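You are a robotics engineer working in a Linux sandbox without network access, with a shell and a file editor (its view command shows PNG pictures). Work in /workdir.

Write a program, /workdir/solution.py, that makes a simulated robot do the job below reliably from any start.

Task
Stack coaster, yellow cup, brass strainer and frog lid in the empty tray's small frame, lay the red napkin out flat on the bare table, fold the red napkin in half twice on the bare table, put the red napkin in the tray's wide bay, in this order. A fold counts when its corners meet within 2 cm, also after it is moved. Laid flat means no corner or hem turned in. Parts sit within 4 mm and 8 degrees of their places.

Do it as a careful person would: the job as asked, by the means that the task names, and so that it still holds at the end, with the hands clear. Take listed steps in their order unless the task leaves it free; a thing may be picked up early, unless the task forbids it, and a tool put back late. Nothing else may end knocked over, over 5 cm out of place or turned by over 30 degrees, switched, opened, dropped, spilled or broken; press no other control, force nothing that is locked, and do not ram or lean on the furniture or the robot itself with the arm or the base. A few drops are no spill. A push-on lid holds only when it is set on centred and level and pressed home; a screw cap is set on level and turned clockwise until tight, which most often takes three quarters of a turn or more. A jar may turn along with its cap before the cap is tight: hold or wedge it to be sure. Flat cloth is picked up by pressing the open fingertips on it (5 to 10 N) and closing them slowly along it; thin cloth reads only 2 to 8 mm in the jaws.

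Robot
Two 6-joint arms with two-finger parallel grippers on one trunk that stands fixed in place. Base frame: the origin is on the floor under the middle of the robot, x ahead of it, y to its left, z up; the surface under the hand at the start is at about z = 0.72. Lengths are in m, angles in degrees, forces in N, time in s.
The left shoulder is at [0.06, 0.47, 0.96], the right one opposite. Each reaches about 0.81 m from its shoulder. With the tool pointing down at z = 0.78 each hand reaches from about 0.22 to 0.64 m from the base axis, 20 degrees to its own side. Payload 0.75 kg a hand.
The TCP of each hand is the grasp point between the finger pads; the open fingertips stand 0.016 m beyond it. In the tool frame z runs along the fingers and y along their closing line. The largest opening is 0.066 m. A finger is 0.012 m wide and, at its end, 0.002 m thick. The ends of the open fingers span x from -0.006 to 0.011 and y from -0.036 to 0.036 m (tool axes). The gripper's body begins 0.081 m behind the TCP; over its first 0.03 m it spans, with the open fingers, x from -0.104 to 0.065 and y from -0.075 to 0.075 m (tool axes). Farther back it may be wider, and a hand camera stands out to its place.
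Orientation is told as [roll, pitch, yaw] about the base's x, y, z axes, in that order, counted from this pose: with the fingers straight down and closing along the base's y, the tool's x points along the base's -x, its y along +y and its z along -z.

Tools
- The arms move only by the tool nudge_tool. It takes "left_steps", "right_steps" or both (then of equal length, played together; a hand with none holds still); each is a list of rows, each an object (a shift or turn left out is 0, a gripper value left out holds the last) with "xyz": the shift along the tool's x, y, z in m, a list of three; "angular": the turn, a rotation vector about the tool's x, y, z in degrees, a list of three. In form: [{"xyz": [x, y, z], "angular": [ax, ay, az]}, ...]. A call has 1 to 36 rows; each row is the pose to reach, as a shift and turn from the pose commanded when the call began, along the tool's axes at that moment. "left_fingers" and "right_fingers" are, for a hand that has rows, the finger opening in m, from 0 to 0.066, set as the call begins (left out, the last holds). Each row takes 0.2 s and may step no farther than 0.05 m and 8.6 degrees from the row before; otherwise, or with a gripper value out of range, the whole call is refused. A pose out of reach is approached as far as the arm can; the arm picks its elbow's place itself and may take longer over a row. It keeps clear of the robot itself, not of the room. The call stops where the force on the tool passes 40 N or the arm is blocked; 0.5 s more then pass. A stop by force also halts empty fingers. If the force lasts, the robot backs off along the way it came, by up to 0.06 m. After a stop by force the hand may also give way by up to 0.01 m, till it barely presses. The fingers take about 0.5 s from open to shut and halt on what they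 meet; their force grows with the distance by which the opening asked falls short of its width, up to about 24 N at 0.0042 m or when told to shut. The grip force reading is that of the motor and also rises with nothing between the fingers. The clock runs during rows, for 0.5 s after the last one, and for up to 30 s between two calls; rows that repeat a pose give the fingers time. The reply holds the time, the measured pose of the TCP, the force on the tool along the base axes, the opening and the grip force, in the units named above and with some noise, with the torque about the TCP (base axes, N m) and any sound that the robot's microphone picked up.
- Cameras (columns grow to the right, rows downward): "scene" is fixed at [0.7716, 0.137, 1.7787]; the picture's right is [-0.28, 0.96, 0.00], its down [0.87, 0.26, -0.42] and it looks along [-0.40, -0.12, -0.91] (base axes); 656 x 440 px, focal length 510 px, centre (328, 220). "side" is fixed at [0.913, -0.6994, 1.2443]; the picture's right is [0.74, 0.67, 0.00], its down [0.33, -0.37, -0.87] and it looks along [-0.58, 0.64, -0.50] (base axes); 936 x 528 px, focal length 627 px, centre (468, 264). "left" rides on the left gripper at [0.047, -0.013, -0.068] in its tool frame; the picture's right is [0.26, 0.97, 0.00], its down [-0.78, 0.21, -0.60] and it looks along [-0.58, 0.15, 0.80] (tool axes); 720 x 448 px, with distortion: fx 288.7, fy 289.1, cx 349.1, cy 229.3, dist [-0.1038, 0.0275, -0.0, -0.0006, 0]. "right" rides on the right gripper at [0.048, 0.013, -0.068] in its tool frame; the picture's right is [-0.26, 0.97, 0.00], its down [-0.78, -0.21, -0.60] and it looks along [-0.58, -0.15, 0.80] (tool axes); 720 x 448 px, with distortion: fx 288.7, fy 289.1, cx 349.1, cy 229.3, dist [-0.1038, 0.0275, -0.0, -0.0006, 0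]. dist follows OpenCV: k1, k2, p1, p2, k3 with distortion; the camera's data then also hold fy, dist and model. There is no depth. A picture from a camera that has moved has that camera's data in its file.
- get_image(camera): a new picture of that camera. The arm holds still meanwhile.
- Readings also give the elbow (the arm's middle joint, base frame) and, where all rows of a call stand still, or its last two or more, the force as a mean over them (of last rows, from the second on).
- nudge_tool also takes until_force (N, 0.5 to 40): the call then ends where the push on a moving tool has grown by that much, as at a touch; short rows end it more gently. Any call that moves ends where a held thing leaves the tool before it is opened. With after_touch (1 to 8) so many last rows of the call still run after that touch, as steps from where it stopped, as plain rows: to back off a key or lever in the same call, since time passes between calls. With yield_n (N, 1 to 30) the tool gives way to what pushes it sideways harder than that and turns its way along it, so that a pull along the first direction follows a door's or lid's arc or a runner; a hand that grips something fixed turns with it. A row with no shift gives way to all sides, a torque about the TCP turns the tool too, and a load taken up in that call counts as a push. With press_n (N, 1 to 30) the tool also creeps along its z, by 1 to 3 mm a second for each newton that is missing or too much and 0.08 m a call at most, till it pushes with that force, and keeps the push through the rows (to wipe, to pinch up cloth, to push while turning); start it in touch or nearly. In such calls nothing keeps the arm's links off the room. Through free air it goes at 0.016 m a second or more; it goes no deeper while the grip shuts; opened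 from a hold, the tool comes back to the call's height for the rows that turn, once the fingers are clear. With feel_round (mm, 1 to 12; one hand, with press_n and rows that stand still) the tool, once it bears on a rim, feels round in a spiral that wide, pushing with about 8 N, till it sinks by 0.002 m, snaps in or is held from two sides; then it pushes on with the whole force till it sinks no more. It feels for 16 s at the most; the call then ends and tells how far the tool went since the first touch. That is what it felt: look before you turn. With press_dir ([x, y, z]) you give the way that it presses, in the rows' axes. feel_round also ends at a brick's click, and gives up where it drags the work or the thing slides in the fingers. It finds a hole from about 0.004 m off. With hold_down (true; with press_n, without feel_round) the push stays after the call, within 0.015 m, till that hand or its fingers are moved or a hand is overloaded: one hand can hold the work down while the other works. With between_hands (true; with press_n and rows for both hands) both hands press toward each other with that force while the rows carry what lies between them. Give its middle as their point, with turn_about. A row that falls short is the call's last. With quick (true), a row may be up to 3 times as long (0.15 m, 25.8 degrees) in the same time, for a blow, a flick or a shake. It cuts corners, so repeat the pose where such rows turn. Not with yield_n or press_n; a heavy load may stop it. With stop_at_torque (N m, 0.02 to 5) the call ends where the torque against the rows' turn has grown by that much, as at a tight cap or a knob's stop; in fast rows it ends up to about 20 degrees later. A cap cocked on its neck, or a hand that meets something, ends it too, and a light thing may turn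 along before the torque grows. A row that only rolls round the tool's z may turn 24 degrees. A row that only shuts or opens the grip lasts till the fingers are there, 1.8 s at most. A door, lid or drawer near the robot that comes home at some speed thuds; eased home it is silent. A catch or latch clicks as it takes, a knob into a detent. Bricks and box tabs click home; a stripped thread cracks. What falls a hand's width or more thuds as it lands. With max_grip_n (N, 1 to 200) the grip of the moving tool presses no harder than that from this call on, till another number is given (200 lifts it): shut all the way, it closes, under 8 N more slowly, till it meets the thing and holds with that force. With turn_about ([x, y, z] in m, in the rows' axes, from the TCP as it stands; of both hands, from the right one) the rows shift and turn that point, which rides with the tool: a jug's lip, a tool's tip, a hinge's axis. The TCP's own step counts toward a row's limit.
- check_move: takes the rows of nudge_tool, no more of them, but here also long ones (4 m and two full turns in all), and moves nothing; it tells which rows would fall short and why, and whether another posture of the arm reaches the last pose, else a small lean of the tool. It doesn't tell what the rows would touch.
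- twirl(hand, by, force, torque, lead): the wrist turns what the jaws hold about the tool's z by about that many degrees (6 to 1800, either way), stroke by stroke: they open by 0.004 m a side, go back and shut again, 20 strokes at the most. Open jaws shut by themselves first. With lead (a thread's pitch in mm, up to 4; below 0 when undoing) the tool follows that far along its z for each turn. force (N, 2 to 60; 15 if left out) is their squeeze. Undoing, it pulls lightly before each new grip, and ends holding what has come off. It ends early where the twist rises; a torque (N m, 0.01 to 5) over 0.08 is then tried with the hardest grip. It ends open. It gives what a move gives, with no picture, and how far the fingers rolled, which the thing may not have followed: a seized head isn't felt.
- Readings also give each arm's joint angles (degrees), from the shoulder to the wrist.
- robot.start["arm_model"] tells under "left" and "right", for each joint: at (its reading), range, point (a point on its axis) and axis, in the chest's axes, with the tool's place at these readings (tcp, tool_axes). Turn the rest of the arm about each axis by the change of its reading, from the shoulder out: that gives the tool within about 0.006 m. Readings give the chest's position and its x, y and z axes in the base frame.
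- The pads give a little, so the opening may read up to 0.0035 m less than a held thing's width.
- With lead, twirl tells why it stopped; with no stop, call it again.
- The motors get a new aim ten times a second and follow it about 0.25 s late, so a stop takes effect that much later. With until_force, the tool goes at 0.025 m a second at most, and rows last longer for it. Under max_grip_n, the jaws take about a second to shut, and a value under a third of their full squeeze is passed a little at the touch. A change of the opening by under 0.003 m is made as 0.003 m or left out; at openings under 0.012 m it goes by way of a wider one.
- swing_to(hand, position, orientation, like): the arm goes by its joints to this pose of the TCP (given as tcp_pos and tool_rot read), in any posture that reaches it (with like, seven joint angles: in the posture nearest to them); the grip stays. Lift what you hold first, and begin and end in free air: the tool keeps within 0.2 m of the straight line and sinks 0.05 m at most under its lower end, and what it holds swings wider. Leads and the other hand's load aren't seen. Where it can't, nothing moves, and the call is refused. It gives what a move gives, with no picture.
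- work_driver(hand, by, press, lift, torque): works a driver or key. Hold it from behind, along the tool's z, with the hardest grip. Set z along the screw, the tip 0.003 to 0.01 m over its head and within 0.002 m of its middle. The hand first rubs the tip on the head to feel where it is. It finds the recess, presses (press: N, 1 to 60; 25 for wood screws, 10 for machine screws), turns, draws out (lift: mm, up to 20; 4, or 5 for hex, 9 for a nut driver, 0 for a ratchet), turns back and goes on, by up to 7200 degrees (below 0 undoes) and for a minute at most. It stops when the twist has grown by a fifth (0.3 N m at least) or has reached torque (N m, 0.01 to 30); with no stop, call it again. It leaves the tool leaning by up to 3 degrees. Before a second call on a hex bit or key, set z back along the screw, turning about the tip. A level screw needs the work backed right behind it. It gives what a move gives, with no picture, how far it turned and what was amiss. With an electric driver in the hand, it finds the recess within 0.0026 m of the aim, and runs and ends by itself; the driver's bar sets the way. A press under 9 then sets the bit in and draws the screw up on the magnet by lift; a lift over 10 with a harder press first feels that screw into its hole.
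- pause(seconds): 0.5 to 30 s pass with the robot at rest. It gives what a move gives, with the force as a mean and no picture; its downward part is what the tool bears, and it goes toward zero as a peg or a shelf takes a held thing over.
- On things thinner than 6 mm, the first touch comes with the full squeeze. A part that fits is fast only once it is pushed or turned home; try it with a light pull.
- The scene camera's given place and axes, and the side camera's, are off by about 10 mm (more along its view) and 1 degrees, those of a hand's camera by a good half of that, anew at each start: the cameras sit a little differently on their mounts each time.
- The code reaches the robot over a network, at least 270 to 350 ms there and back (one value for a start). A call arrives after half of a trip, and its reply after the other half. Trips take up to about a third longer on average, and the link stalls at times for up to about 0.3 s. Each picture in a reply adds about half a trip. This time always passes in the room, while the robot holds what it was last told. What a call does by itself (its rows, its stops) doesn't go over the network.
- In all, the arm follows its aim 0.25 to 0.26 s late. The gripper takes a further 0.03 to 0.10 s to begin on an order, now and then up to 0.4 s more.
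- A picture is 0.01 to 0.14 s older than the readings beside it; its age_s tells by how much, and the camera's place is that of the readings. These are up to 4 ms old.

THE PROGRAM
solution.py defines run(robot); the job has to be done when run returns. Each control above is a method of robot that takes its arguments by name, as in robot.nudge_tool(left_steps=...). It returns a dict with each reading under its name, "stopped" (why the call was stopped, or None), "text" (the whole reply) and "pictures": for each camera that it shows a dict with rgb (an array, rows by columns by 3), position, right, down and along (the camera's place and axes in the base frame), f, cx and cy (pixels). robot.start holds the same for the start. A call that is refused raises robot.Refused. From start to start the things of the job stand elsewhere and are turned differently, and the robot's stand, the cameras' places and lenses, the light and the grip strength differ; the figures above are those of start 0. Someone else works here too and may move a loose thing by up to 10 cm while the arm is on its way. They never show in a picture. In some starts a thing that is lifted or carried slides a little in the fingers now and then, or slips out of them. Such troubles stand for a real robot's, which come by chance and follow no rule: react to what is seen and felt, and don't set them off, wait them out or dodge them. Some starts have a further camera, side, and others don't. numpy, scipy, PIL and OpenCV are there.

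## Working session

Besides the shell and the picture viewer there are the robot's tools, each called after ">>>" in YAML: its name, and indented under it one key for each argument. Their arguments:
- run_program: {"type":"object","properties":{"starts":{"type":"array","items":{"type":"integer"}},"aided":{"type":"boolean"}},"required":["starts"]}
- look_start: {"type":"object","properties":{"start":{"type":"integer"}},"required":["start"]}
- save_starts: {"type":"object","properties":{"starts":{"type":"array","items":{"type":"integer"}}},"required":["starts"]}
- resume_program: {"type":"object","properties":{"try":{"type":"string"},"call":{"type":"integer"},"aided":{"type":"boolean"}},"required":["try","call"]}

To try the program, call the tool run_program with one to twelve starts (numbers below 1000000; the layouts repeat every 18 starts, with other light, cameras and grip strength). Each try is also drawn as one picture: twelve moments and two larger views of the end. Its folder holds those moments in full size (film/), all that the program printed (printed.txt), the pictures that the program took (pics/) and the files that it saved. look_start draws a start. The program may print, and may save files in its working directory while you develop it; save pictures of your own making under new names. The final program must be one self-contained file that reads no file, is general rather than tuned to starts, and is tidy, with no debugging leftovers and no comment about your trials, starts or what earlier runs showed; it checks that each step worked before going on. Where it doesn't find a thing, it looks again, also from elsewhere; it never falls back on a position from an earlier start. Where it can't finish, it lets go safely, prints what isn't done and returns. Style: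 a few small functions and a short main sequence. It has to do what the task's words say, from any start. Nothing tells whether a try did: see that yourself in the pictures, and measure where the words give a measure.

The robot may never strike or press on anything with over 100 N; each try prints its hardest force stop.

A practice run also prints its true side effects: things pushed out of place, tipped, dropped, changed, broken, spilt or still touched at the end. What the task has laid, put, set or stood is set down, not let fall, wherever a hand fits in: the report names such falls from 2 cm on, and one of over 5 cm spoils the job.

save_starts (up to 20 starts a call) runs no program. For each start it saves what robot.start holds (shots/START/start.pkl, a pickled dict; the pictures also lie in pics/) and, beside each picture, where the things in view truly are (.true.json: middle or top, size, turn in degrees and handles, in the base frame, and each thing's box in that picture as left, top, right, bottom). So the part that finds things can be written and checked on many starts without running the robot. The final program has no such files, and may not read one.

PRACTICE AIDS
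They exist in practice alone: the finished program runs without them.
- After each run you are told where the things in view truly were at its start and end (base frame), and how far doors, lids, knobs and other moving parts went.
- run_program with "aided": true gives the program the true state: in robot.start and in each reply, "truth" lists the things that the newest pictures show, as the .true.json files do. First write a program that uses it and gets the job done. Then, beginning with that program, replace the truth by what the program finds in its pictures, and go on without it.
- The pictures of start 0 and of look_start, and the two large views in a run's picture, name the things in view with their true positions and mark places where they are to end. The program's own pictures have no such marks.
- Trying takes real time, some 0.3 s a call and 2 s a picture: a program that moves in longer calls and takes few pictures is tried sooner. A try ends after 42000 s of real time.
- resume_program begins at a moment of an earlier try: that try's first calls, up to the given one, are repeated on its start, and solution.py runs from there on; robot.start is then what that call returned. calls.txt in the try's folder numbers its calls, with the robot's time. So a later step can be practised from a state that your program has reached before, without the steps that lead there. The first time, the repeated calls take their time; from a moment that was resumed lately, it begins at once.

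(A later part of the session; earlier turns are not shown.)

View /workdir/tmp/v.png

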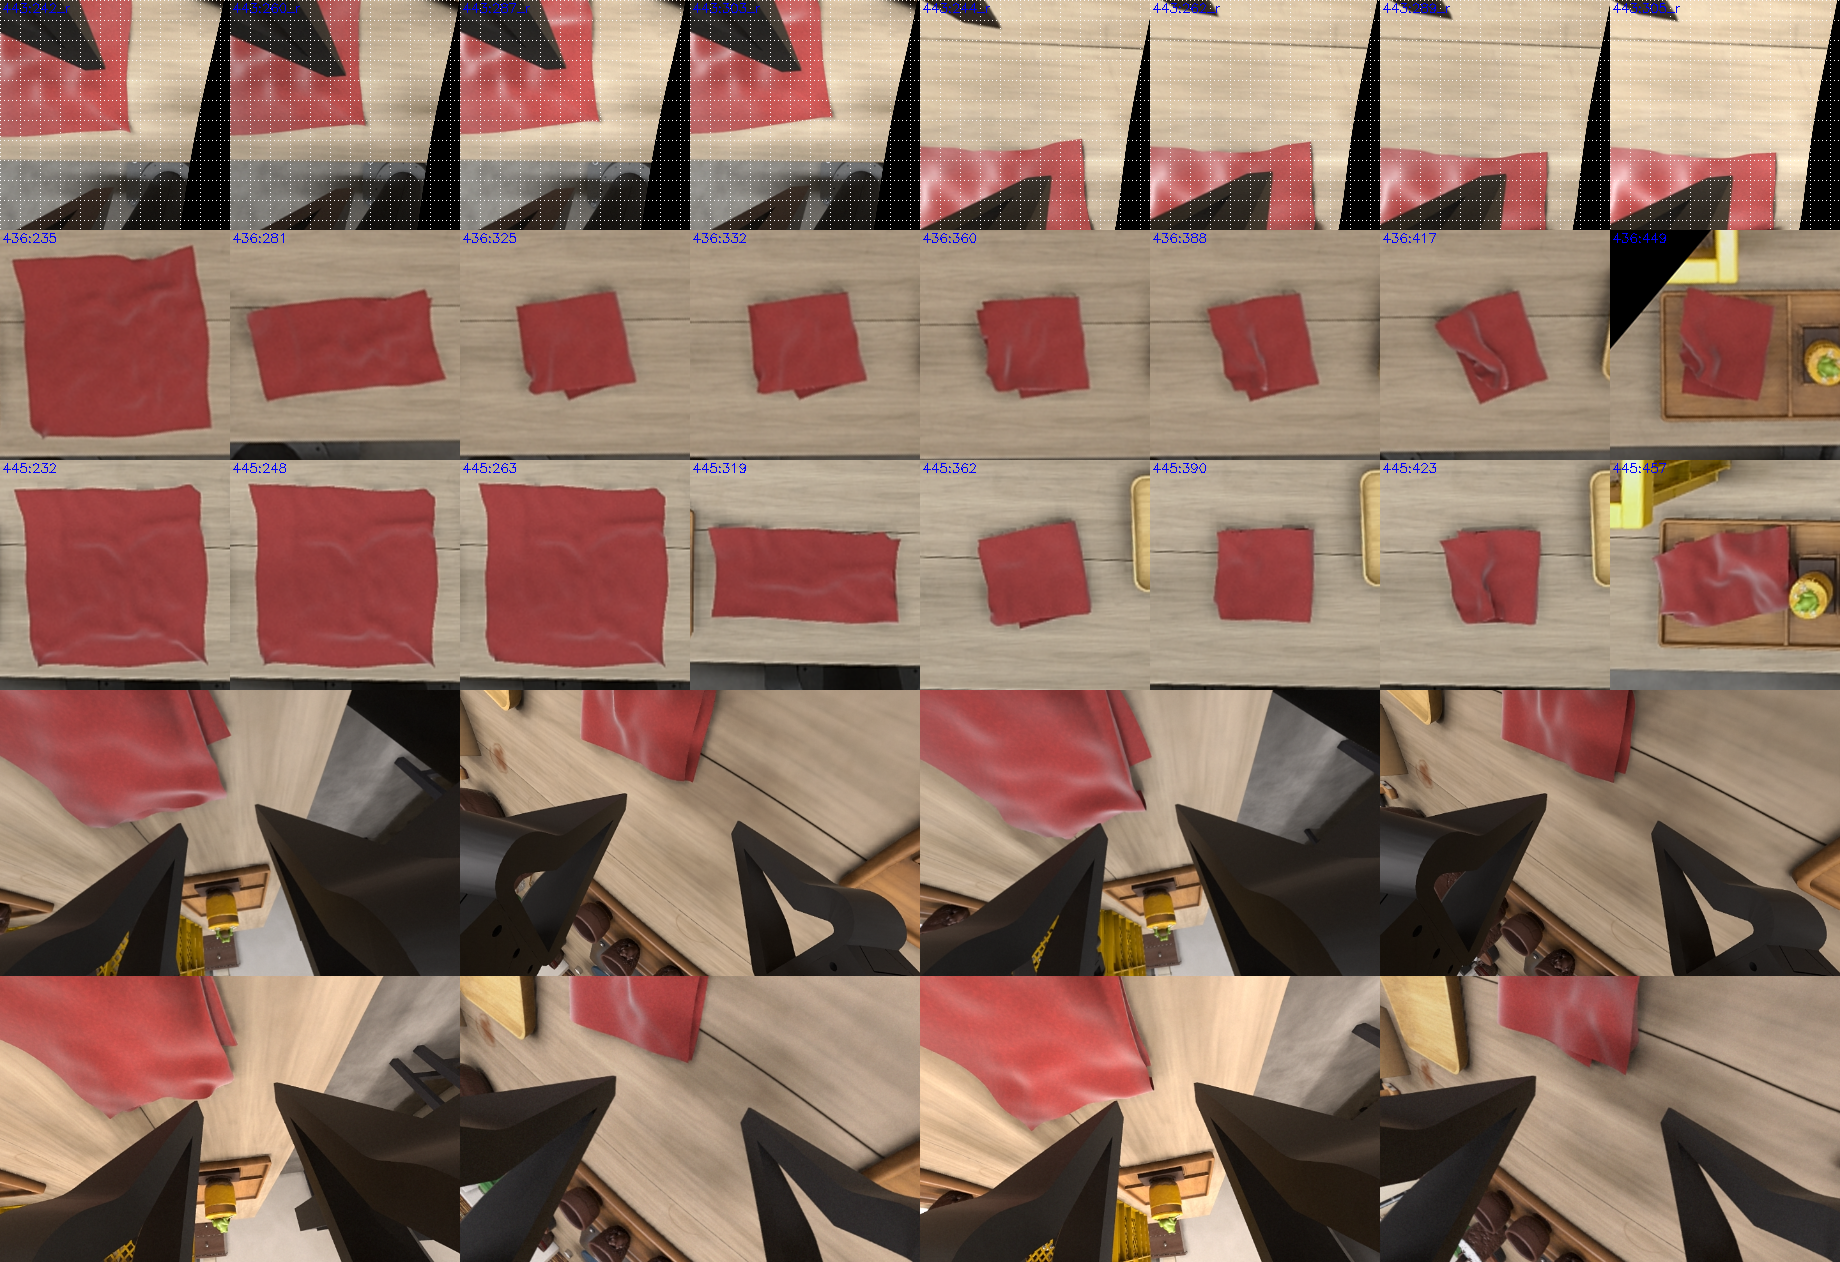

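```bash
cd /workdir && cat src/h_turn.py
```

```text
# ---------------------------------------------------------------- the second fold, and stowing
# One hand lifts an end of the folded napkin a little by its crease. The other one passes a finger under the raised
# hem and along it to the open corner. So it takes all layers there by their faces, flat and in line.

# Stations of that finger: shares of its depth and of the hem, height and share of its roll; and height of the crease.
SLIDE = [(-.9, 1, .03, 1, .05), (-.3, 1, .014, 1, .05), (.95, 1, .004, 1, .05), (1, 1, .028, 1, .05),
         (1, .45, .02, .5, .04), (1, 0, .014, 0, .025)]


class End:
    """The right (side 1) or left end of the folded napkin. Its axes run into the cloth, to the crease and up."""

    def __init__(self, corner, yaw, side, opposite=None):
        self.corner, self.yaw, self.side, self.opposite = at_height(corner, 0), yaw, side, opposite
        self.axes = np.array([toward(yaw), toward(yaw + 90 * side), UP])

    def at(self, *offset):
        return self.corner + np.array(offset) @ self.axes

    def sight(self, view):
        """Puts the open corner where a picture shows it. False if it does not."""
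        corner = Outline(view, self.corner, .08, .006).squared(self.corner, -self.axes[:2])
        DBG('sight', self, corner)
        self.corner = self.corner if corner is None else corner
        return corner is not None

    def crease_hand(self, tip, share):
        """The hand that holds the crease, after a share of the turn."""
        return tilted(hand_pose(tip, self.yaw + 190 + 135 * share), self.yaw - 125, 32)

    def corner_hand(self, tip, tilt, lean, roll=0):
        """The hand that holds the open corner, tilted into the cloth, leaning and rolled away from the crease."""
        return tilted(hand_pose(tip, self.yaw - (90 + roll) * self.side, lean), self.yaw, tilt)


def standing(pose, width, point):
    """The tilted hand, opened to a width, with the middle of its lower fingertip just over a point."""
    edge = apply(pose, [[x, -np.sign(pose[2, 1]) * (width / 2 + .002), 0] for x in (-.006, .011)])
    return shifted(pose, point - np.r_[edge.mean(0)[:2], edge[:, 2].min()])


def pinch_crease(rig, arm, end, guess, along, outside, tilt):
    """Pins the layers near the crease's end with one fingertip, and rolls the crease up against it with the other."""
    width = .036
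    rig.travel({arm: viewpoint(rig, arm, guess, end.yaw + 180, 20, .09)}, grip=width, max_grip_n=200)
    outline = Outline(rig.look(arm), guess, .1, .006)
    crease = outline.squared(guess, end.axes[:2] * [[-1], [1]])
    if crease is None:
        return False
    DBG('crease', end, crease)

    def hand(lean, short):
        pose = tilted(hand_pose(crease, end.yaw + 180, lean), end.yaw - 90 * end.side, tilt)
        into, out, _ = end.axes @ (outline.rim - crease).T
        edge = out[np.abs(into - along - short + .008) < .012].max(initial=-.006)
        return standing(pose, width, crease + [along + short, edge + outside, .002] @ end.axes)

    goal = cheapest(rig, arm, [(abs(lean - 20) + 1500 * short, hand(lean, short))
                               for lean in range(5, 56, 5) for short in np.arange(0, .041, .005)], width)
    end.short = max((goal[:3, 3] - crease) @ end.axes[0] - along, 0)
    rig.steer({arm: shifted(goal, UP * .03)})
    rig.lower({arm: goal}, hover=.012, within=.003)
    for grip in np.linspace(width, .009, 4):
        behind = (arm.tip - goal[:3, 3]) @ end.axes[1] + (width - grip) / 4
        bear_down(rig, arm, -end.axes[1] * behind * (grip < width), grip, 5)
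        DBG('closing', arm)
    ease_off(rig, arm)
    rig.stay([arm], grip=0)
    DBG('pinched', end, arm)
    return has_cloth(arm)


def take_corner(rig, arm, lifter, end, bite):
    """Raises the pinched crease, slides a finger in under it and on to the open corner, and shuts the hand there."""
    def raised(height):
        return {lifter: shifted(pinch, [0, -height ** 2 / .22, height] @ end.axes)}

    inset, slit = (.024, P.get('slit', .006)) if end.side > 0 else (.03, P.get('slit3', .03))

    def slide(tilt, lean, back, roll):
        run = (lifter.tip - end.corner) @ end.axes[1] - inset - .005
        return [{arm: standing(end.corner_hand(end.corner, tilt, lean - back * rolled, roll * rolled), OPEN if into < 1 else slit,
                               end.at(into * bite, inset + run * share, height))} | raised(crease)
                for into, share, height, rolled, crease in SLIDE]

    pinch = tilted(lifter.pose, end.yaw - 90 * end.side, max(30 - np.degrees(abs(lifter.pose[2, 1])), 0))
    rig.steer(raised(.03), raised(.05), speed=0.05)
    if not (end.sight(rig.look(arm)) and has_cloth(lifter)):
        rig.steer(raised(.015), speed=0.05)
        return False
    way = min((slide(*angles) for angles in product((57, 53, 49, 45), (10, -5), (0, 12, 24), (0, 15, 30))),
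              key=lambda way: max(rig.strain(way), .002))
    for part, grip in ((way[:2], None), (way[2:3], None), ([{arm: way[3][arm]}], slit), (way[4:], None)):
        rig.steer(*part, give=(.001, 5, 10, 10), speed=0.05, grip=grip)
        DBG('slide', end, arm)
    end.bite, end.span = end.axes @ (arm.tip - end.corner), max((pinch[:3, 3] - arm.tip) @ end.axes[1], .095)
    rig.stay([arm], grip=0)
    return has_cloth(arm, lifter)


def slip_off(rig, arm):
    """Opens the hand a little and draws it back along its fingers."""
    rig.stay([arm], grip=.024)
    rig.steer({arm: arm.pose @ frame(position=-UP * .065)}, give=FREE, speed=0.06)


def take_end(rig, side, pinches, bite, thickness):
    """Takes an end of the folded napkin in both hands. Returns the end, or None.

    If only the upper layers come, their crease is pushed back to bare the one below for the next pinch.
    """
    lifter, taker = rig.arms[::side]
    for along, outside, tilt in pinches:
        corners = overview(rig).corners()
        crease, corner, opposite = corners[[1, 2, 3] if side > 0 else [0, 3, 2]]
        end = End(corner, heading(side * np.array([1, -1, -1, 1]) @ corners), side, opposite)
        DBG('end', end)
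        rig.travel({taker: end.corner_hand(end.at(-.03, -.01, .085), 30, 0)}, grip=OPEN, max_grip_n=200)
        taken = pinch_crease(rig, lifter, end, crease, along, outside, tilt) and take_corner(rig, taker, lifter, end, bite)
        DBG('taken', end, taken)
        if taken and taker.width > thickness:
            return end
        if taken and along < .03:
            back = at_height(lifter.tip + end.axes[0] * P.get('bare', .035), .008)
            rig.steer({lifter: shifted(lifter.pose, back - lifter.tip)}, speed=0.05)
        for arm in (taker, lifter):
            slip_off(rig, arm)
    return None


def held_length(rig):
    """How far the hem reaches in between the right hand's fingers, as the left hand sees it."""
    beside = apply(rig.right.pose, [np.linspace([.02, 0, 0], [.02, 0, -.059], 60)])
    return np.clip(redness(rig.look(rig.left), beside)[0].sum() / 1000, .031, .046)


def apart(poses):
    left, right = poses.values()
    return norm((left - right)[:3, 3])


def turn_over(rig, end):
    """Draws the strip along by its held end, turns that over like a page and lays it on the other end.

    How high the end is lifted sets the length of the upper half.
    """
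    def hands(angle, radius):
        ray, share = [-np.cos(np.radians(angle)), 0, np.sin(np.radians(angle))] @ far.axes, angle / 180
        tip = far.at(-SIDE / 2, end.bite[1] + P.get('in', .003) * share, .004) + ray * radius
        crease = tip + far.axes[1] * (end.span - .007 + .003 * share) + ray * ((ear - .011) * share - end.short)
        return {rig.left: far.crease_hand(crease, share), rig.right: far.corner_hand(tip, 60 - 50 * share, 10)}

    def swing(*stations):
        rig.steer(*(way := [hands(*station) for station in stations]), give=TAUT, speed=0.06)
        end.span += apart(now(rig.arms)) - apart(way[-1])

    (x, y, _), ear = end.opposite, held_length(rig)
    DBG('ear', ear)
    clear = DISH.place[1] + .085 * np.abs(toward(DISH.yaw)).sum()
    far = End([x, min(max(clear + SIDE / 2 + .01, (x - .42) / 2), y)], 90, 1)
    lift, reach = SIDE / 2 - ear - P.get('lift', .012), SIDE / 2 - ear - P.get('reach', .01)
    first = hands(25, .09)
    ahead = far.axes[0] * max(rig.right.tip[1] - first[rig.right][1, 3] - .04, 0)
    rig.steer({arm: shifted(first[arm], ahead) for arm in rig.arms}, give=TAUT, speed=0.06, free=False)
    for stations in (((25, .09), (60, .08)), ((90, lift), (120, lift - .005)), ((145, reach), (165, reach))):
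        swing(*stations)
        view, lower = rig.look(rig.right), End(far.corner, -90, -1)
        view.clear[:, :int(view.project(rig.right.tip)[0]) + 10] = 0
        lower.sight(view)
        far.corner = lower.corner
        DBG('far', far)
    for _ in range(8):
        taut = apart(now(rig.arms))
        end.span -= .005
        swing((165, reach))
        if apart(now(rig.arms)) < taut - .0022:
            break
    rig.steer(hands(P.get('last', 174), reach), give=TAUT, speed=0.04, free=False)
    DBG('far', far)
    smooth_off(rig, min(far.corner[1] + P.get('wipe', .033), TRAY.place[1] - .163))


def smooth_off(rig, y):
    """Lets go of the hem that stands up between the fingers, and wipes it down to the left as far as y."""
    rig.stay(rig.arms, grip=P.get('op', .026))
    DBG('off', rig.right)
    rig.steer({arm: shifted(arm.pose, [0, y - arm.tip[1], 0]) for arm in rig.arms}, give=TAUT, speed=0.04)
    DBG('off', rig.right)
    rig.steer(lifted(now(rig.arms), .07), give=FREE)


def fold_again(rig):
    """Folds the strip in half. True if it then lies as a square."""
    end = take_end(rig, 1, [(.025, .014, 7.5), (.025, .011, 4.5), (.03, .008, 4)], P.get('bite2', .037), 0)
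    if not end:
        return False
    turn_over(rig, end)
    return overview(rig).fills(.145, .14, .04)


def fold_napkin(rig):
    """Lays the napkin out and folds it twice; begins anew if a fold does not come out."""
    for attempt in range(2):
        lay_out(rig)
        if fold_once(rig) and fold_again(rig):
            return
        let_go(rig, rig.arms)
    raise Trouble("the corners do not meet")


# Stations of the hand that lifts the folded napkin and lays it down: x, y and height from its middle, lean and tilt.
HOIST = [(.04, .03, .07, 15, 32), (.01, .02, .13, 25, 15), (-.02, .03, .19, 30, 0)]
STAND = [(-.005, -.07, .19, 30, 0), (-.005, -.074, .15, 30, 5), (.012, -.055, .122, 20, 15), (.02, -.012, .095, 13, 28),
         (.024, .018, .058, 12, 38), (.032, .028, .03, 12, 40), (.044, .032, .02, 12, 40)]


def make_room(rig):
    """Draws the folded napkin away from the stack, if a hand would not fit between them."""
    corners = overview(rig).corners()
    by = corners[:, 1].max() - TRAY.place[1] + .295
    if by > .015:
        tow(rig, corners[1:3].mean(0) + [0, .035, 0], toward(-90) * by)


def stow(rig):
    """Lifts the folded napkin by its open corner, stands it on its fold in the tray's wide bay and lays it down."""
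    def hand(place, x, y, height, lean, tilt):
        return {rig.left: place @ tilted(hand_pose([x, y, height], 0, lean), -90, tilt)}

    make_room(rig)
    end = take_end(rig, -1, [(.05, .009, 11), (.02, .009, 9), (.014, .012, 5), (.014, .01, 7)] * 2, P.get('bite3', .05), .00215)
    if not end:
        raise Trouble("cannot pick up the folded napkin")
    slip_off(rig, rig.right)
    park(rig, [rig.right])
    here, bay = level(end.at(.07, .07, 0), end.yaw + 90), TRAY.pose @ frame(position=[0, .044, .006])
    rig.steer(*[hand(here, *station) for station in HOIST], speed=0.08)
    DBG('carry', 'up')
    rig.travel(hand(bay, 0, -.02, .28, 30, 0), over=.29, give=HELD, speed=0.12)
    for way in (STAND[:2], STAND[2:4], STAND[4:]):
        rig.steer(*[hand(bay, *station) for station in way], give=TAUT, speed=0.07)
        DBG('carry', 'lay')
    slip_off(rig, rig.left)
    DBG('off', rig.left)
    if not overview(rig).fills(.145, .14, .03):
        raise Trouble("the napkin has come unfolded")


def DBG(*a):
    pass
```

```bash
cd /workdir && cat src/h_fold.py && cat src/i_main.py
```

```text
# ---------------------------------------------------------------- the first fold
# The hands pinch both ends of the napkin's middle line and lift it by them. Then they draw it toward the robot
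# and down, so that the two hanging halves come to lie on each other.
P = {}

RIDGE = (0.001, 20, 6, 3)    # how readily hands yield that hold this line
HEMS = {"left": [0, 3], "right": [1, 2]}    # the near and the far corner of each side
# Stations of the draw: distance from its end, height, and tilt of the hands.
DRAW = [(.215, .15, 10), (.21, .128, 10), (.16, .105, 12), (.11, .083, 17), (.055, .055, 25), (0, .02, 35)]


def radial(arm, point, line):
    """The heading along a line that points away from the arm's shoulder."""
    outward = heading(point - arm.shoulder)
    return outward + wrap(line - outward, 180)


def hem_middle(rig, arm, whole, seen):
    """The point that is to be pinched on the hand's hem, or None. Looks at its ends, and adds them to those seen.

    The first sight sets the point. Later it follows mainly the near end, as a missed pinch pleats the far half.
    """
    middle, (near, far), rims, ends = whole.corners().mean(0), whole.corners()[HEMS[arm.side]], [whole.rim], []
    along = unit(far - near)
    out = np.cross(along, UP) * np.sign(np.cross(along, UP) @ (near - middle))
    for corner, way in ((near, -along), (far, along)):
        rig.travel({arm: aimed(at_height(corner, 0), radial(arm, middle, heading(out)), 0, .09)}, over=.07, grip=.06)
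        outline = Outline(rig.look(arm), .6 * corner + .4 * middle, .14)
        rims.append(outline.rim[outline.real])
        ends.append(outline.farthest(corner, way + .3 * out))
        if ends[-1] is None:
            return None
    seen.append(np.array(ends))
    near, far = seen[0] + [.75, .25] @ (seen[-1] - seen[0])
    quarter = max(norm(far - near), .26) / 4
    point = far - along * (quarter + .0705) if arm is rig.left else near + along * (quarter + .066)
    rim = np.vstack(rims) - point
    rim = rim[(np.abs(rim @ along) < .03) & (np.abs(rim @ out) < .035)]
    return at_height(point + out * (np.median(rim @ out) - .014), .002) if len(rim) >= 30 else None


def line_grips(rig, points):
    """How both hands stand on two points: in reach, clear of each other and leaning inward a little.

    Returns that for fingers that close square to the line, and askew. Pinched askew, the halves shear less.
    """
    leans, line = np.arange(-50, 51, 5), heading(points[0] - points[1])
    picks = np.indices((len(leans), len(leans))).reshape(2, -1)
    dislike = ((np.abs(leans) - 15) ** 2 + 30 * (leans < 0) + 500 * (np.abs(leans) < 15))[picks].sum(0) / 1e6

    def poses(skew):
        return {arm: np.array([tilted(edge_pose(point, radial(arm, points.mean(0), line) + skew, lean), line - 90 + skew, .8)
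                               for lean in leans])[pick] for arm, point, pick in zip(rig.arms, points, picks)}

    for skew in (17, 11, 5):
        both = poses(0), poses(skew)
        strain = np.max([rig.room.strain(stack, dict.fromkeys(stack, .041), rig.arms).max(1) for stack in both], axis=0)
        best = np.argmin(dislike + strain)
        if strain[best] < .002:
            break
    DBG('grips', leans[picks[:, best]], strain[best], points)
    return [{arm: shifted(stack[arm][best], -point) for arm, point in zip(rig.arms, points)} for stack in both]


def land(rig, arm, goal):
    """Presses the open fingertips on the cloth, again and again until they are centred on the goal."""
    aim, inward = goal, unit((arm.shoulder - goal[:3, 3]) * [1, 1, 0])
    for attempt in range(3):
        for height in (.05, .03)[not attempt:]:
            rig.move(lifted({arm: aim}, height))
        rig.move({arm: aim}, speed=0.04, free=False)
        bear_down(rig, arm, inward * .0056)
        miss = (arm.tip - goal[:3, 3]) * [1, 1, 0]
        DBG('land', arm, goal)
        if abs(miss @ goal[:3, 1]) < .002 and norm(miss) < .0045:
            break
        aim = shifted(aim, -.55 * miss)


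def pinch_hem(rig, arm, whole, grip):
    """Pinches a ridge up in the middle of a hem. Returns that point, or None.

    If it gets too little, it pinches anew. Where the near finger has pushed the hem along, the far one is set lower.
    """
    seen, dip = [], 0
    for width in (.035, .036, .037, .038, .036, .038):
        point = hem_middle(rig, arm, whole, seen)
        if point is None:
            return None
        along = unit(seen[0][1] - seen[0][0])
        if len(seen) > 1:
            dip = np.clip(dip + np.clip(500 * (seen[-1] - seen[-2]).mean(0) @ along, -1, 1.5), -.3, 3)
        goal = shifted(tilted(grip, heading(along), -dip), point)
        rig.travel({arm: shifted(goal, UP * .04)}, over=.06, give=RIDGE, grip=width, max_grip_n=200)
        DBG('before', {arm: goal}, width)
        land(rig, arm, goal)
        DBG('stage', {arm: goal}, width)
        for share in (.75, .5):
            bear_down(rig, arm, goal[:3, 1] * ((goal[:3, 3] - arm.tip) @ goal[:3, 1]) * .8, share * width)
            DBG('stage', {arm: goal}, width)
        ease_off(rig, arm)
        rig.stay([arm], grip=0)
        DBG('ridge', {arm: goal})
        if arm.width > .00135:
            break
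    return point if has_cloth(arm) else None


def pinch_middle(rig):
    """Pinches both ends of the napkin's middle line, and pulls it taut.

    Returns the poses of the hands as if they held it so on the table, or None.
    """
    whole, points = overview(rig), {}
    middles = whole.corners()[list(HEMS.values())].mean(1)
    square, askew = line_grips(rig, middles + unit(whole.middle - middles) * .01)
    for arm in (rig.right, rig.left):
        points[arm] = pinch_hem(rig, arm, whole, askew[arm])
        if points[arm] is None:
            return None
    line = points[rig.left] - points[rig.right]
    pull = unit(line) * np.clip(.26 - norm(line), .01, .03) / 2
    held = {arm: shifted(square[arm], points[arm] + pull * side) for arm, side in zip(rig.arms, (1, -1))}
    rig.steer(lifted(now(rig.arms), .015), lifted(held, .03), give=RIDGE, speed=0.06)
    DBG('trial')
    if has_cloth(*rig.arms):
        return held
    rig.steer(lifted(held, .002), give=RIDGE, speed=0.05, free=False)
    return None


def carried(held, place, yaw, tilt):
    """The hands that hold a line, moved so that it lies at a place across a heading, and tilted toward that."""
    left, right = (pose[:3, 3] for pose in held.values())
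    motion = level(place, yaw) @ np.linalg.inv(level(at_height((left + right) / 2, 0), heading(left - right) - 90))
    return {arm: tilted(motion @ pose, yaw, tilt) for arm, pose in held.items()}


def draw_stations(held, end):
    return [carried(held, end + [ahead, 0, height], 0, tilt) for ahead, height, tilt in DRAW]


def draw_ends(rig):
    """Points where the draw can end, each with a cost: best with a gap to the dish, and in reach of the left hand."""
    x = max(rig.room.edge + .016, .305)
    low, high = lane(rig.room, x, SIDE / 2 + .012)
    ends = [at_height([x + ahead, aside], 0)
            for aside in np.linspace(max(low, -.1), max(min(high, .12), low), 13) for ahead in (0, .012, .025)]
    return [(abs(end[1] - max(.045, low + .07)) + abs(end[0] - .33) + 4 * max(norm((end - rig.left.shoulder)[:2]) - .55, 0), end)
            for end in ends]


def easiest_end(rig, held):
    """The end of the draw for which the hands have to turn aside least."""
    def cost(option):
        stations = fill(draw_stations(held, option[1]), 0.04, 12)
        eased, strain = rig.ease(stations, RIDGE)
        twist = max(norm(gap(planned[arm], poses[arm])[1][::2]) for planned, poses in zip(stations, eased) for arm in held)
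        return option[0] + 15 * strain + .2 * twist

    return min(draw_ends(rig), key=cost)[1]


def draw_down(rig, held):
    """Lifts the pinched line, draws the napkin down toward the robot and lets go."""
    line = rig.left.tip - rig.right.tip
    (ahead, height, tilt), yaw, end = DRAW[0], wrap(heading(line) - 90), easiest_end(rig, held)
    first, last = at_height(rig.right.tip + line / 2, height), end + [ahead, 0, height]
    rig.steer(lifted(held, height - .005), give=RIDGE, speed=0.08)
    rig.steer(*[carried(held, first + (last - first) * share ** 2, yaw * (1 - share), tilt * share)
                for share in (.25, .5, .75, 1)], give=RIDGE, speed=0.1)
    DBG('hang')
    rig.steer(*draw_stations(held, end)[1:], give=RIDGE, speed=0.06)
    DBG('down', end)
    rig.stay(rig.arms, grip=.025)
    rig.steer({arm: shifted(arm.pose, [-.012, 0, .03]) for arm in rig.arms}, speed=0.05)
    rig.steer(lifted(now(rig.arms), .05), give=FREE)


def fold_once(rig):
    """Folds the flat napkin in half. True if it then lies as a strip."""
    for attempt in range(3):
        if held := pinch_middle(rig):
            draw_down(rig, held)
            return overview(rig).fills(.283, .143, .035)
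        let_go(rig, rig.arms, .036)
    return False


# ---------------------------------------------------------------- the job

def withdraw(rig):
    """Sets down whatever the hands still hold, and takes them clear."""
    for arm in rig.arms:
        if .0006 < arm.width < .059:
            floor = rig.room.top_near(arm.tip, .03) + .003
            rig.move({arm: shifted(arm.pose, UP * min(0, floor - arm.tip[2]))}, speed=0.04, free=False, until_force=10)
            rig.stay([arm], grip=OPEN)
            rig.move(lifted(now([arm]), .06), speed=0.06)
    park(rig)


def run(robot):
    rig = Rig(robot)
    steps = {"find the things": survey,
             **{f"stack the {part.name}": partial(stack, part=part) for part in PARTS},
             "lay out and fold the napkin": fold_napkin,
             "put the napkin in the tray": stow}
    try:
        for name in list(steps):
            steps[name](rig)
            del steps[name]
    except Trouble as trouble:
        print(f"Not done: {'; '.join(steps)}. Reason: {trouble}.")
        with suppress(Trouble):
            withdraw(rig)
```

```bash
cd /workdir && cat src/f_cloth.py && cat tmp/us.py && cat tmp/m253.py | head -60; nproc
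```

```text
# ---------------------------------------------------------------- seeing and gripping the napkin

SIDE = 0.268                 # length of a hem as it lies
HOLD = 0.121                 # half the distance between two hands that hold a hem by its corners
SWEEP = 0.057                # finger opening with which a corner is swept up
CREEP = 0.0035               # how far pressed fingertips slide away from the shoulder

Corner = namedtuple("Corner", "tip inward angle")


def redness(view, points):
    """Which points of a grid have the napkin's colour in a picture, and which are in sight."""
    tints, seen = view.from_above(points)
    return tints[..., 0] - tints[..., 1] > (.2 if isinstance(view.mount, Arm) else .4), seen


class Outline:
    """The napkin's outline in a square area of a picture, taken to lie at a height over the table."""

    def __init__(self, view, middle, half, height=0.003):
        cell = max(0.0007, half / 280)
        points = grid(middle[:2] - half, middle[:2] + half, cell, height)
        red, seen = redness(view, points)
        red = ndimage.binary_opening(red & seen)
        hidden = cv2.morphologyEx(red.astype(np.uint8), cv2.MORPH_CLOSE, np.ones((61, 61))) * ~seen
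        rims = cv2.findContours(red | hidden, cv2.RETR_EXTERNAL, cv2.CHAIN_APPROX_NONE)[0]
        rim = max(rims, key=cv2.contourArea, default=np.zeros((1, 1, 2), np.int32))
        column, row = rim[:, 0].T
        run = np.r_[0, np.cumsum(norm(np.diff(points[row, column], axis=0)))]
        even = np.searchsorted(run, np.arange(0, run[-1] + 1e-6, 0.001)).clip(0, len(run) - 1)
        self.rim = points[row, column][even]
        self.real = ndimage.binary_erosion(seen, iterations=4)[row, column][even]
        self.area = cv2.contourArea(rim) * cell ** 2
        self.middle = points[cv2.fillPoly(np.zeros(red.shape, np.uint8), [rim], 1) > 0].mean(0)

    def tips(self, span=22, widest=125):
        """Its corners anticlockwise, as judged over span mm of the rim."""
        back, ahead = (unit(np.roll(self.rim, step, 0) - self.rim) for step in (span, -span))
        sharp = np.where(np.cross(ahead, back)[:, 2] > 0, dot(back, ahead), -1) + 1e-9 * np.arange(len(back))
        peaks = (sharp == ndimage.maximum_filter1d(sharp, 2 * span, mode="wrap")) & (sharp > np.cos(np.radians(widest)))
        found = []
        for index in np.flatnonzero(peaks & ndimage.minimum_filter1d(self.real, span, mode="wrap")):
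            near, inward = np.take(self.rim, index + np.arange(-6, 7), 0, mode="wrap"), back[index] + ahead[index]
            found.append(Corner(near[np.argmin(near @ inward)], heading(inward), np.degrees(np.arccos(sharp[index]))))
        return found

    def tip_near(self, point, within, **options):
        """The corner that is nearest to a point, or None."""
        near = [corner for corner in self.tips(**options) if norm((corner.tip - point)[:2]) < within]
        return min(near, key=lambda corner: norm((corner.tip - point)[:2]), default=None)

    def farthest(self, corner, way):
        """The point of the rim near a corner that lies farthest along a way; None if that is out of sight."""
        near = norm((self.rim - corner)[:, :2]) < .045
        index = np.argmax(self.rim @ way + near)
        return self.rim[index] if near[index] and self.real[index] else None

    def squared(self, corner, ways, reach=.03):
        """Where the two outermost edges near a corner would meet, given the ways out across them; None if hidden."""
        tip = self.farthest(corner, ways.sum(0))
        if tip is None:
            return None
        beyond = (self.rim[self.real & (norm(self.rim - tip) < reach)] - tip) @ ways.T
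        return at_height(tip + beyond.max(0) @ ways, 0)

    def fills(self, length, width, slack):
        """Whether it is about a rectangle of this size."""
        size = sorted(cv2.minAreaRect(self.rim[:, :2].astype(np.float32))[1])
        return np.allclose(size, [width, length], atol=slack) and self.area > (.92 - 6 * slack) * size[0] * size[1]

    def ways(self):
        """The ways out across both edges at each corner: near left, near right, far right and far left."""
        yaw = wrap(cv2.minAreaRect(self.rim[:, :2].astype(np.float32))[2], 90)
        return np.array([[toward(yaw + way), toward(yaw + way + 90)] for way in (90, 180, 270, 0)])

    def corners(self):
        """Its outermost points toward these corners."""
        return self.rim[np.argmax(self.ways().sum(1) @ self.rim.T, 1)]


def overview(rig, height=0.003):
    """The napkin's outline in the scene picture."""
    return Outline(look_over(rig), np.array([rig.room.edge + .2, TRAY.place[1] - .3]), 0.5, height)


def pinch_pose(tip, inward, bite, yaw, lean):
    """The fingertips on the table either side of a corner, reaching in from its tip as far as the bite."""
    pose = hand_pose([0, 0, 0], yaw, lean)
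    end = apply(pose, np.outer(np.linspace(-.006, .011, 18), [1, 0, 0]))
    low = end[:, 2].min()
    return shifted(pose, at_height(tip + toward(inward) * (bite - max(end[end[:, 2] < low + .003] @ toward(inward))), -low))


def stance(rig, arm, tip, inward):
    """What the hand's easiest pinch of a corner costs, and its pose."""
    bite, best = (P.get('bl', .025), P.get('cl', 35)) if arm is rig.left else (P.get('br', .0185), 10)
    options = np.array(list(product(range(-30, 31, 5), range(-20, 51, 5))))
    poses = np.array([pinch_pose(tip, inward, bite, inward + turn_, lean) for turn_, lean in options])
    over = rig.room.arm_strain(arm, poses, SWEEP)[1].max(1)
    brink = poses[:, 0, 3] - np.abs(poses[:, 0, 1]) * SWEEP / 2 < rig.room.edge
    costs = np.abs(options - [0, best]) @ [2, 1] + 3000 * np.maximum(over + .003, 0) + NO_WAY * (brink | (over > .005))
    return costs.min(), poses[costs.argmin()]


def cheapest(rig, arm, options, width):
    """Of these poses, each with a cost, the best one that the arm can take."""
    over = rig.room.arm_strain(arm, np.array([pose for _, pose in options]), width)[1].max(1)
    return options[np.argmin([cost for cost, _ in options] + 1e4 * np.maximum(over + .008, 0))][1]


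def has_cloth(*arms):
    return all(.0006 < arm.width < .012 for arm in arms)


def viewpoint(rig, arm, point, yaw, lean, away):
    """A pose in reach, at about this heading and lean, from which the hand sees a point on the table."""
    return cheapest(rig, arm, [(abs(aside) + more, aimed(at_height(point, 0), yaw + aside, lean + more, away))
                               for aside in range(-40, 41, 10) for more in range(0, 46, 5)], OPEN)


def close_up(rig, arm, tip, inward):
    """Looks at a corner with the hand, and returns where its tip truly is; None if it is not there."""
    yaw = heading(stance(rig, arm, tip, inward)[1][:3, 1]) - 90
    for lean, away in ((-5, .08), (15, .12)):
        rig.travel({arm: viewpoint(rig, arm, tip, yaw, lean, away)}, over=.1, grip=SWEEP)
        if corner := Outline(rig.look(arm), tip, .07).tip_near(tip, .03, widest=140):
            return corner
    return None


def sweep(rig, arm, goal):
    """Sets the open fingertips on the table and shuts them on the cloth between them."""
    aim = {arm: shifted(goal, toward(heading(arm.shoulder - goal[:3, 3])) * CREEP)}
    rig.steer(lifted(aim, .03), give=(0.003, 10, 10, 5), grip=SWEEP, max_grip_n=200)
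    rig.lower(aim, hover=.014, within=.002)
    rig.press(arm, 6, 3)
    arm.floor = np.clip(arm.tip[2] - goal[2, 3] + .001, -.005, .002)
    DBG('pressed', arm, goal)
    for force in (6, 4, 3):
        if arm.width > .012:
            rig.press(arm, force, 2, grip=0)
    return has_cloth(arm)


def pinch_corner(rig, arm, corner):
    """Takes a corner of a single layer by its tip."""
    found = close_up(rig, arm, corner.tip, corner.inward)
    cost, goal = stance(rig, arm, (found or corner).tip, corner.inward)
    return found and cost < NO_WAY and sweep(rig, arm, goal)


def edge_pose(point, yaw, lean):
    """A hand with the lowest part of its fingertips on a point."""
    return hand_pose(point, yaw, lean) @ frame(position=[-.0025 - .0085 * np.clip(lean / 8, -1, 1), 0, 0])


def bear_down(rig, arm, shift=0 * UP, grip=None, force=8):
    """Presses the hand on the table while its fingertips swing along it, about the point where the arm gives."""
    swing = np.r_[shift[:2], 0, np.cross(shift, UP) / .28]
    rig.send({arm: [arm.row(nudged(arm.sent, swing * share)) for share in (.5, 1, 1)]}, grip, arm.pressing(force))


def ease_off(rig, arm):
    """Raises a pressed hand until its fingertips just leave the table."""
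    pressed = arm.pose
    for _ in range(8):
        if arm.tip[2] < pressed[2, 3] + .0007:
            rig.move({arm: shifted(pressed, UP * .0025)})
    DBG('eased', {arm: pressed})


def poise(rig, arm, point, yaw, width):
    """Brings the fingertips down on the table at a point."""
    goal = {arm: cheapest(rig, arm, [(lean, edge_pose(at_height(point, .004), yaw, lean)) for lean in range(0, 46, 5)], width)}
    rig.travel(lifted(goal, .03), over=.09, grip=width)
    rig.move(goal, speed=0.04, free=False)
    rig.press(arm, 3, 3)


def stroke_out(rig, place, flap):
    """Brushes a corner that is turned up out to its place, presses it down and bends it back a little."""
    arm, way = min(rig.arms, key=lambda arm: norm(place - arm.shoulder)), unit(flap)
    poise(rig, arm, place - 2 * flap - way * .03, radial(arm, place, heading(way) + 90), .03)
    ease_off(rig, arm)
    along = at_height(place - way * .034, 0) - at_height(arm.tip, 0)
    rig.steer({arm: shifted(arm.pose, along)}, give=LEVEL, speed=0.04, free=False)
    DBG('stroked', arm, place)
    for grip in (None, .02, .014):
        bear_down(rig, arm, grip=grip)
        DBG('stroked', arm, place)
    rig.steer(lifted(now([arm]), .05), give=FREE)


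def tow(rig, point, by, width=.04):
    """Draws the fingertips along the table, and the cloth with them unless it is held."""
    arm = min(rig.arms, key=lambda arm: norm(point + by / 2 - arm.shoulder) + (arm.tip[2] < TABLE + .015))
    poise(rig, arm, point, heading(point - arm.shoulder), width)
    rig.steer({arm: shifted(arm.pose, by + unit(by) * .01)}, give=LEVEL, speed=0.05, **arm.pressing(3))
    rig.steer(lifted(now([arm]), .05), give=FREE)


def let_go(rig, arms, width=0.045):
    """Opens and lifts those of the hands that are not wide open."""
    if arms := [arm for arm in arms if arm.width < .063]:
        rig.stay(arms, grip=width)
        rig.steer(lifted(now(arms), .05), give=FREE, speed=0.08)


import sys,glob,json,cv2,numpy as np
run,starts,size,n=sys.argv[1],sys.argv[2].split(),int(sys.argv[3]),int(sys.argv[4])
def top(f):
    im=cv2.imread(f); j=json.load(open(f[:-4]+'.json')); R=np.array([j['right'],j['down'],j['along']]); p=np.array(j['position'])
    def warp(mx,my,r,s):
        x,y=np.meshgrid(np.linspace(r,-r,s)+mx,np.linspace(r,-r,s)+my,indexing='ij'); q=(np.dstack([x,y,0*x+.725])-p)@R.T
        return cv2.remap(im,(q[...,0]/q[...,2]*j['f']+j['cx']).astype('f'),(q[...,1]/q[...,2]*j['f']+j['cy']).astype('f'),cv2.INTER_CUBIC),x,y
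    w,x,y=warp(.45,.05,.55,400); b,g,r=w.astype(float).transpose(2,0,1); m=((r>1.9*g)&(r>80)&(b>.75*g)).astype('uint8')
    k,l,st,_=cv2.connectedComponentsWithStats(m)
    c=(.45,0) if k<2 else (lambda s:(x[s].mean(),y[s].mean()))(l==1+np.argmax(st[1:,4]))
    o=warp(*c,.17,size)[0]; cv2.putText(o,f.split('start')[1][:3]+':'+f[-13:-10],(2,12),0,.42,(255,0,0),1); return o
rows=[]
for s in starts:
    fs=sorted(glob.glob(f'runs/{run}_start{s}/pics/*_scene.png')); k=[int(f[-13:-10]) for f in fs]
    fs=[f for f,a,b in zip(fs,k,k[1:]+[9999]) if b-a>4][-n:]
    ims=[top(f) for f in fs]; rows.append(np.hstack(ims+[np.zeros_like(ims[0])]*(n-len(ims))))
cv2.imwrite('tmp/v.png',np.vstack(rows))
import numpy as np
D={433:[[0.475,0.42,0.729],[0.473,0.416,0.727],[0.467,0.398,0.736],[0.473,0.411,0.729]],
434:[[0.566,0.477,0.728],[0.562,0.475,0.727],[0.568,0.458,0.734],[0.566,0.471,0.727]],
435:[[0.513,0.49,0.729],[0.514,0.486,0.727],[0.508,0.477,0.736],[0.512,0.485,0.73]],
436:[[0.461,0.426,0.731],[0.453,0.404,0.73],[0.486,0.419,0.737],[0.471,0.427,0.732]],
437:[[0.461,0.55,0.729],[0.461,0.547,0.727],[0.458,0.527,0.731],[0.462,0.537,0.728]],
438:[[0.412,0.424,0.731],[0.411,0.416,0.729],[0.402,0.427,0.735],[0.406,0.434,0.728]],
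440:[[0.454,0.438,0.73],[0.453,0.436,0.727],[0.456,0.419,0.735],[0.457,0.431,0.729]],
441:[[0.463,0.314,0.73],[0.461,0.306,0.728],[0.459,0.316,0.735],[0.457,0.327,0.727]],
442:[[0.462,0.32,0.727],[0.454,0.332,0.728],[0.463,0.309,0.733],[0.466,0.316,0.728]],
443:[[0.457,0.529,0.73],[0.46,0.509,0.727],[0.42,0.53,0.735],[0.456,0.53,0.732]],
444:[[0.55,0.54,0.729],[0.55,0.534,0.727],[0.558,0.509,0.727],[0.559,0.521,0.727]],
445:[[0.461,0.453,0.735],[0.462,0.393,0.736],[0.421,0.573,0.732],[0.447,0.524,0.738]]}
E0={};exec(open('tmp/m252.py').read().split('for k')[0],E0)
for k,c in (E0['D']|D).items():
    c=np.array(c); d=c[:,None]-c[None]; r=((c-c[1])[:,:2]*1000).round().astype(int)
    print(k,'xy %.1f'%(np.linalg.norm(d[...,:2],axis=-1).max()*1000),'3D %.1f'%(np.linalg.norm(d,axis=-1).max()*1000),'layers 2,3,4 vs bottom',r[0],r[3],r[2])
2
```

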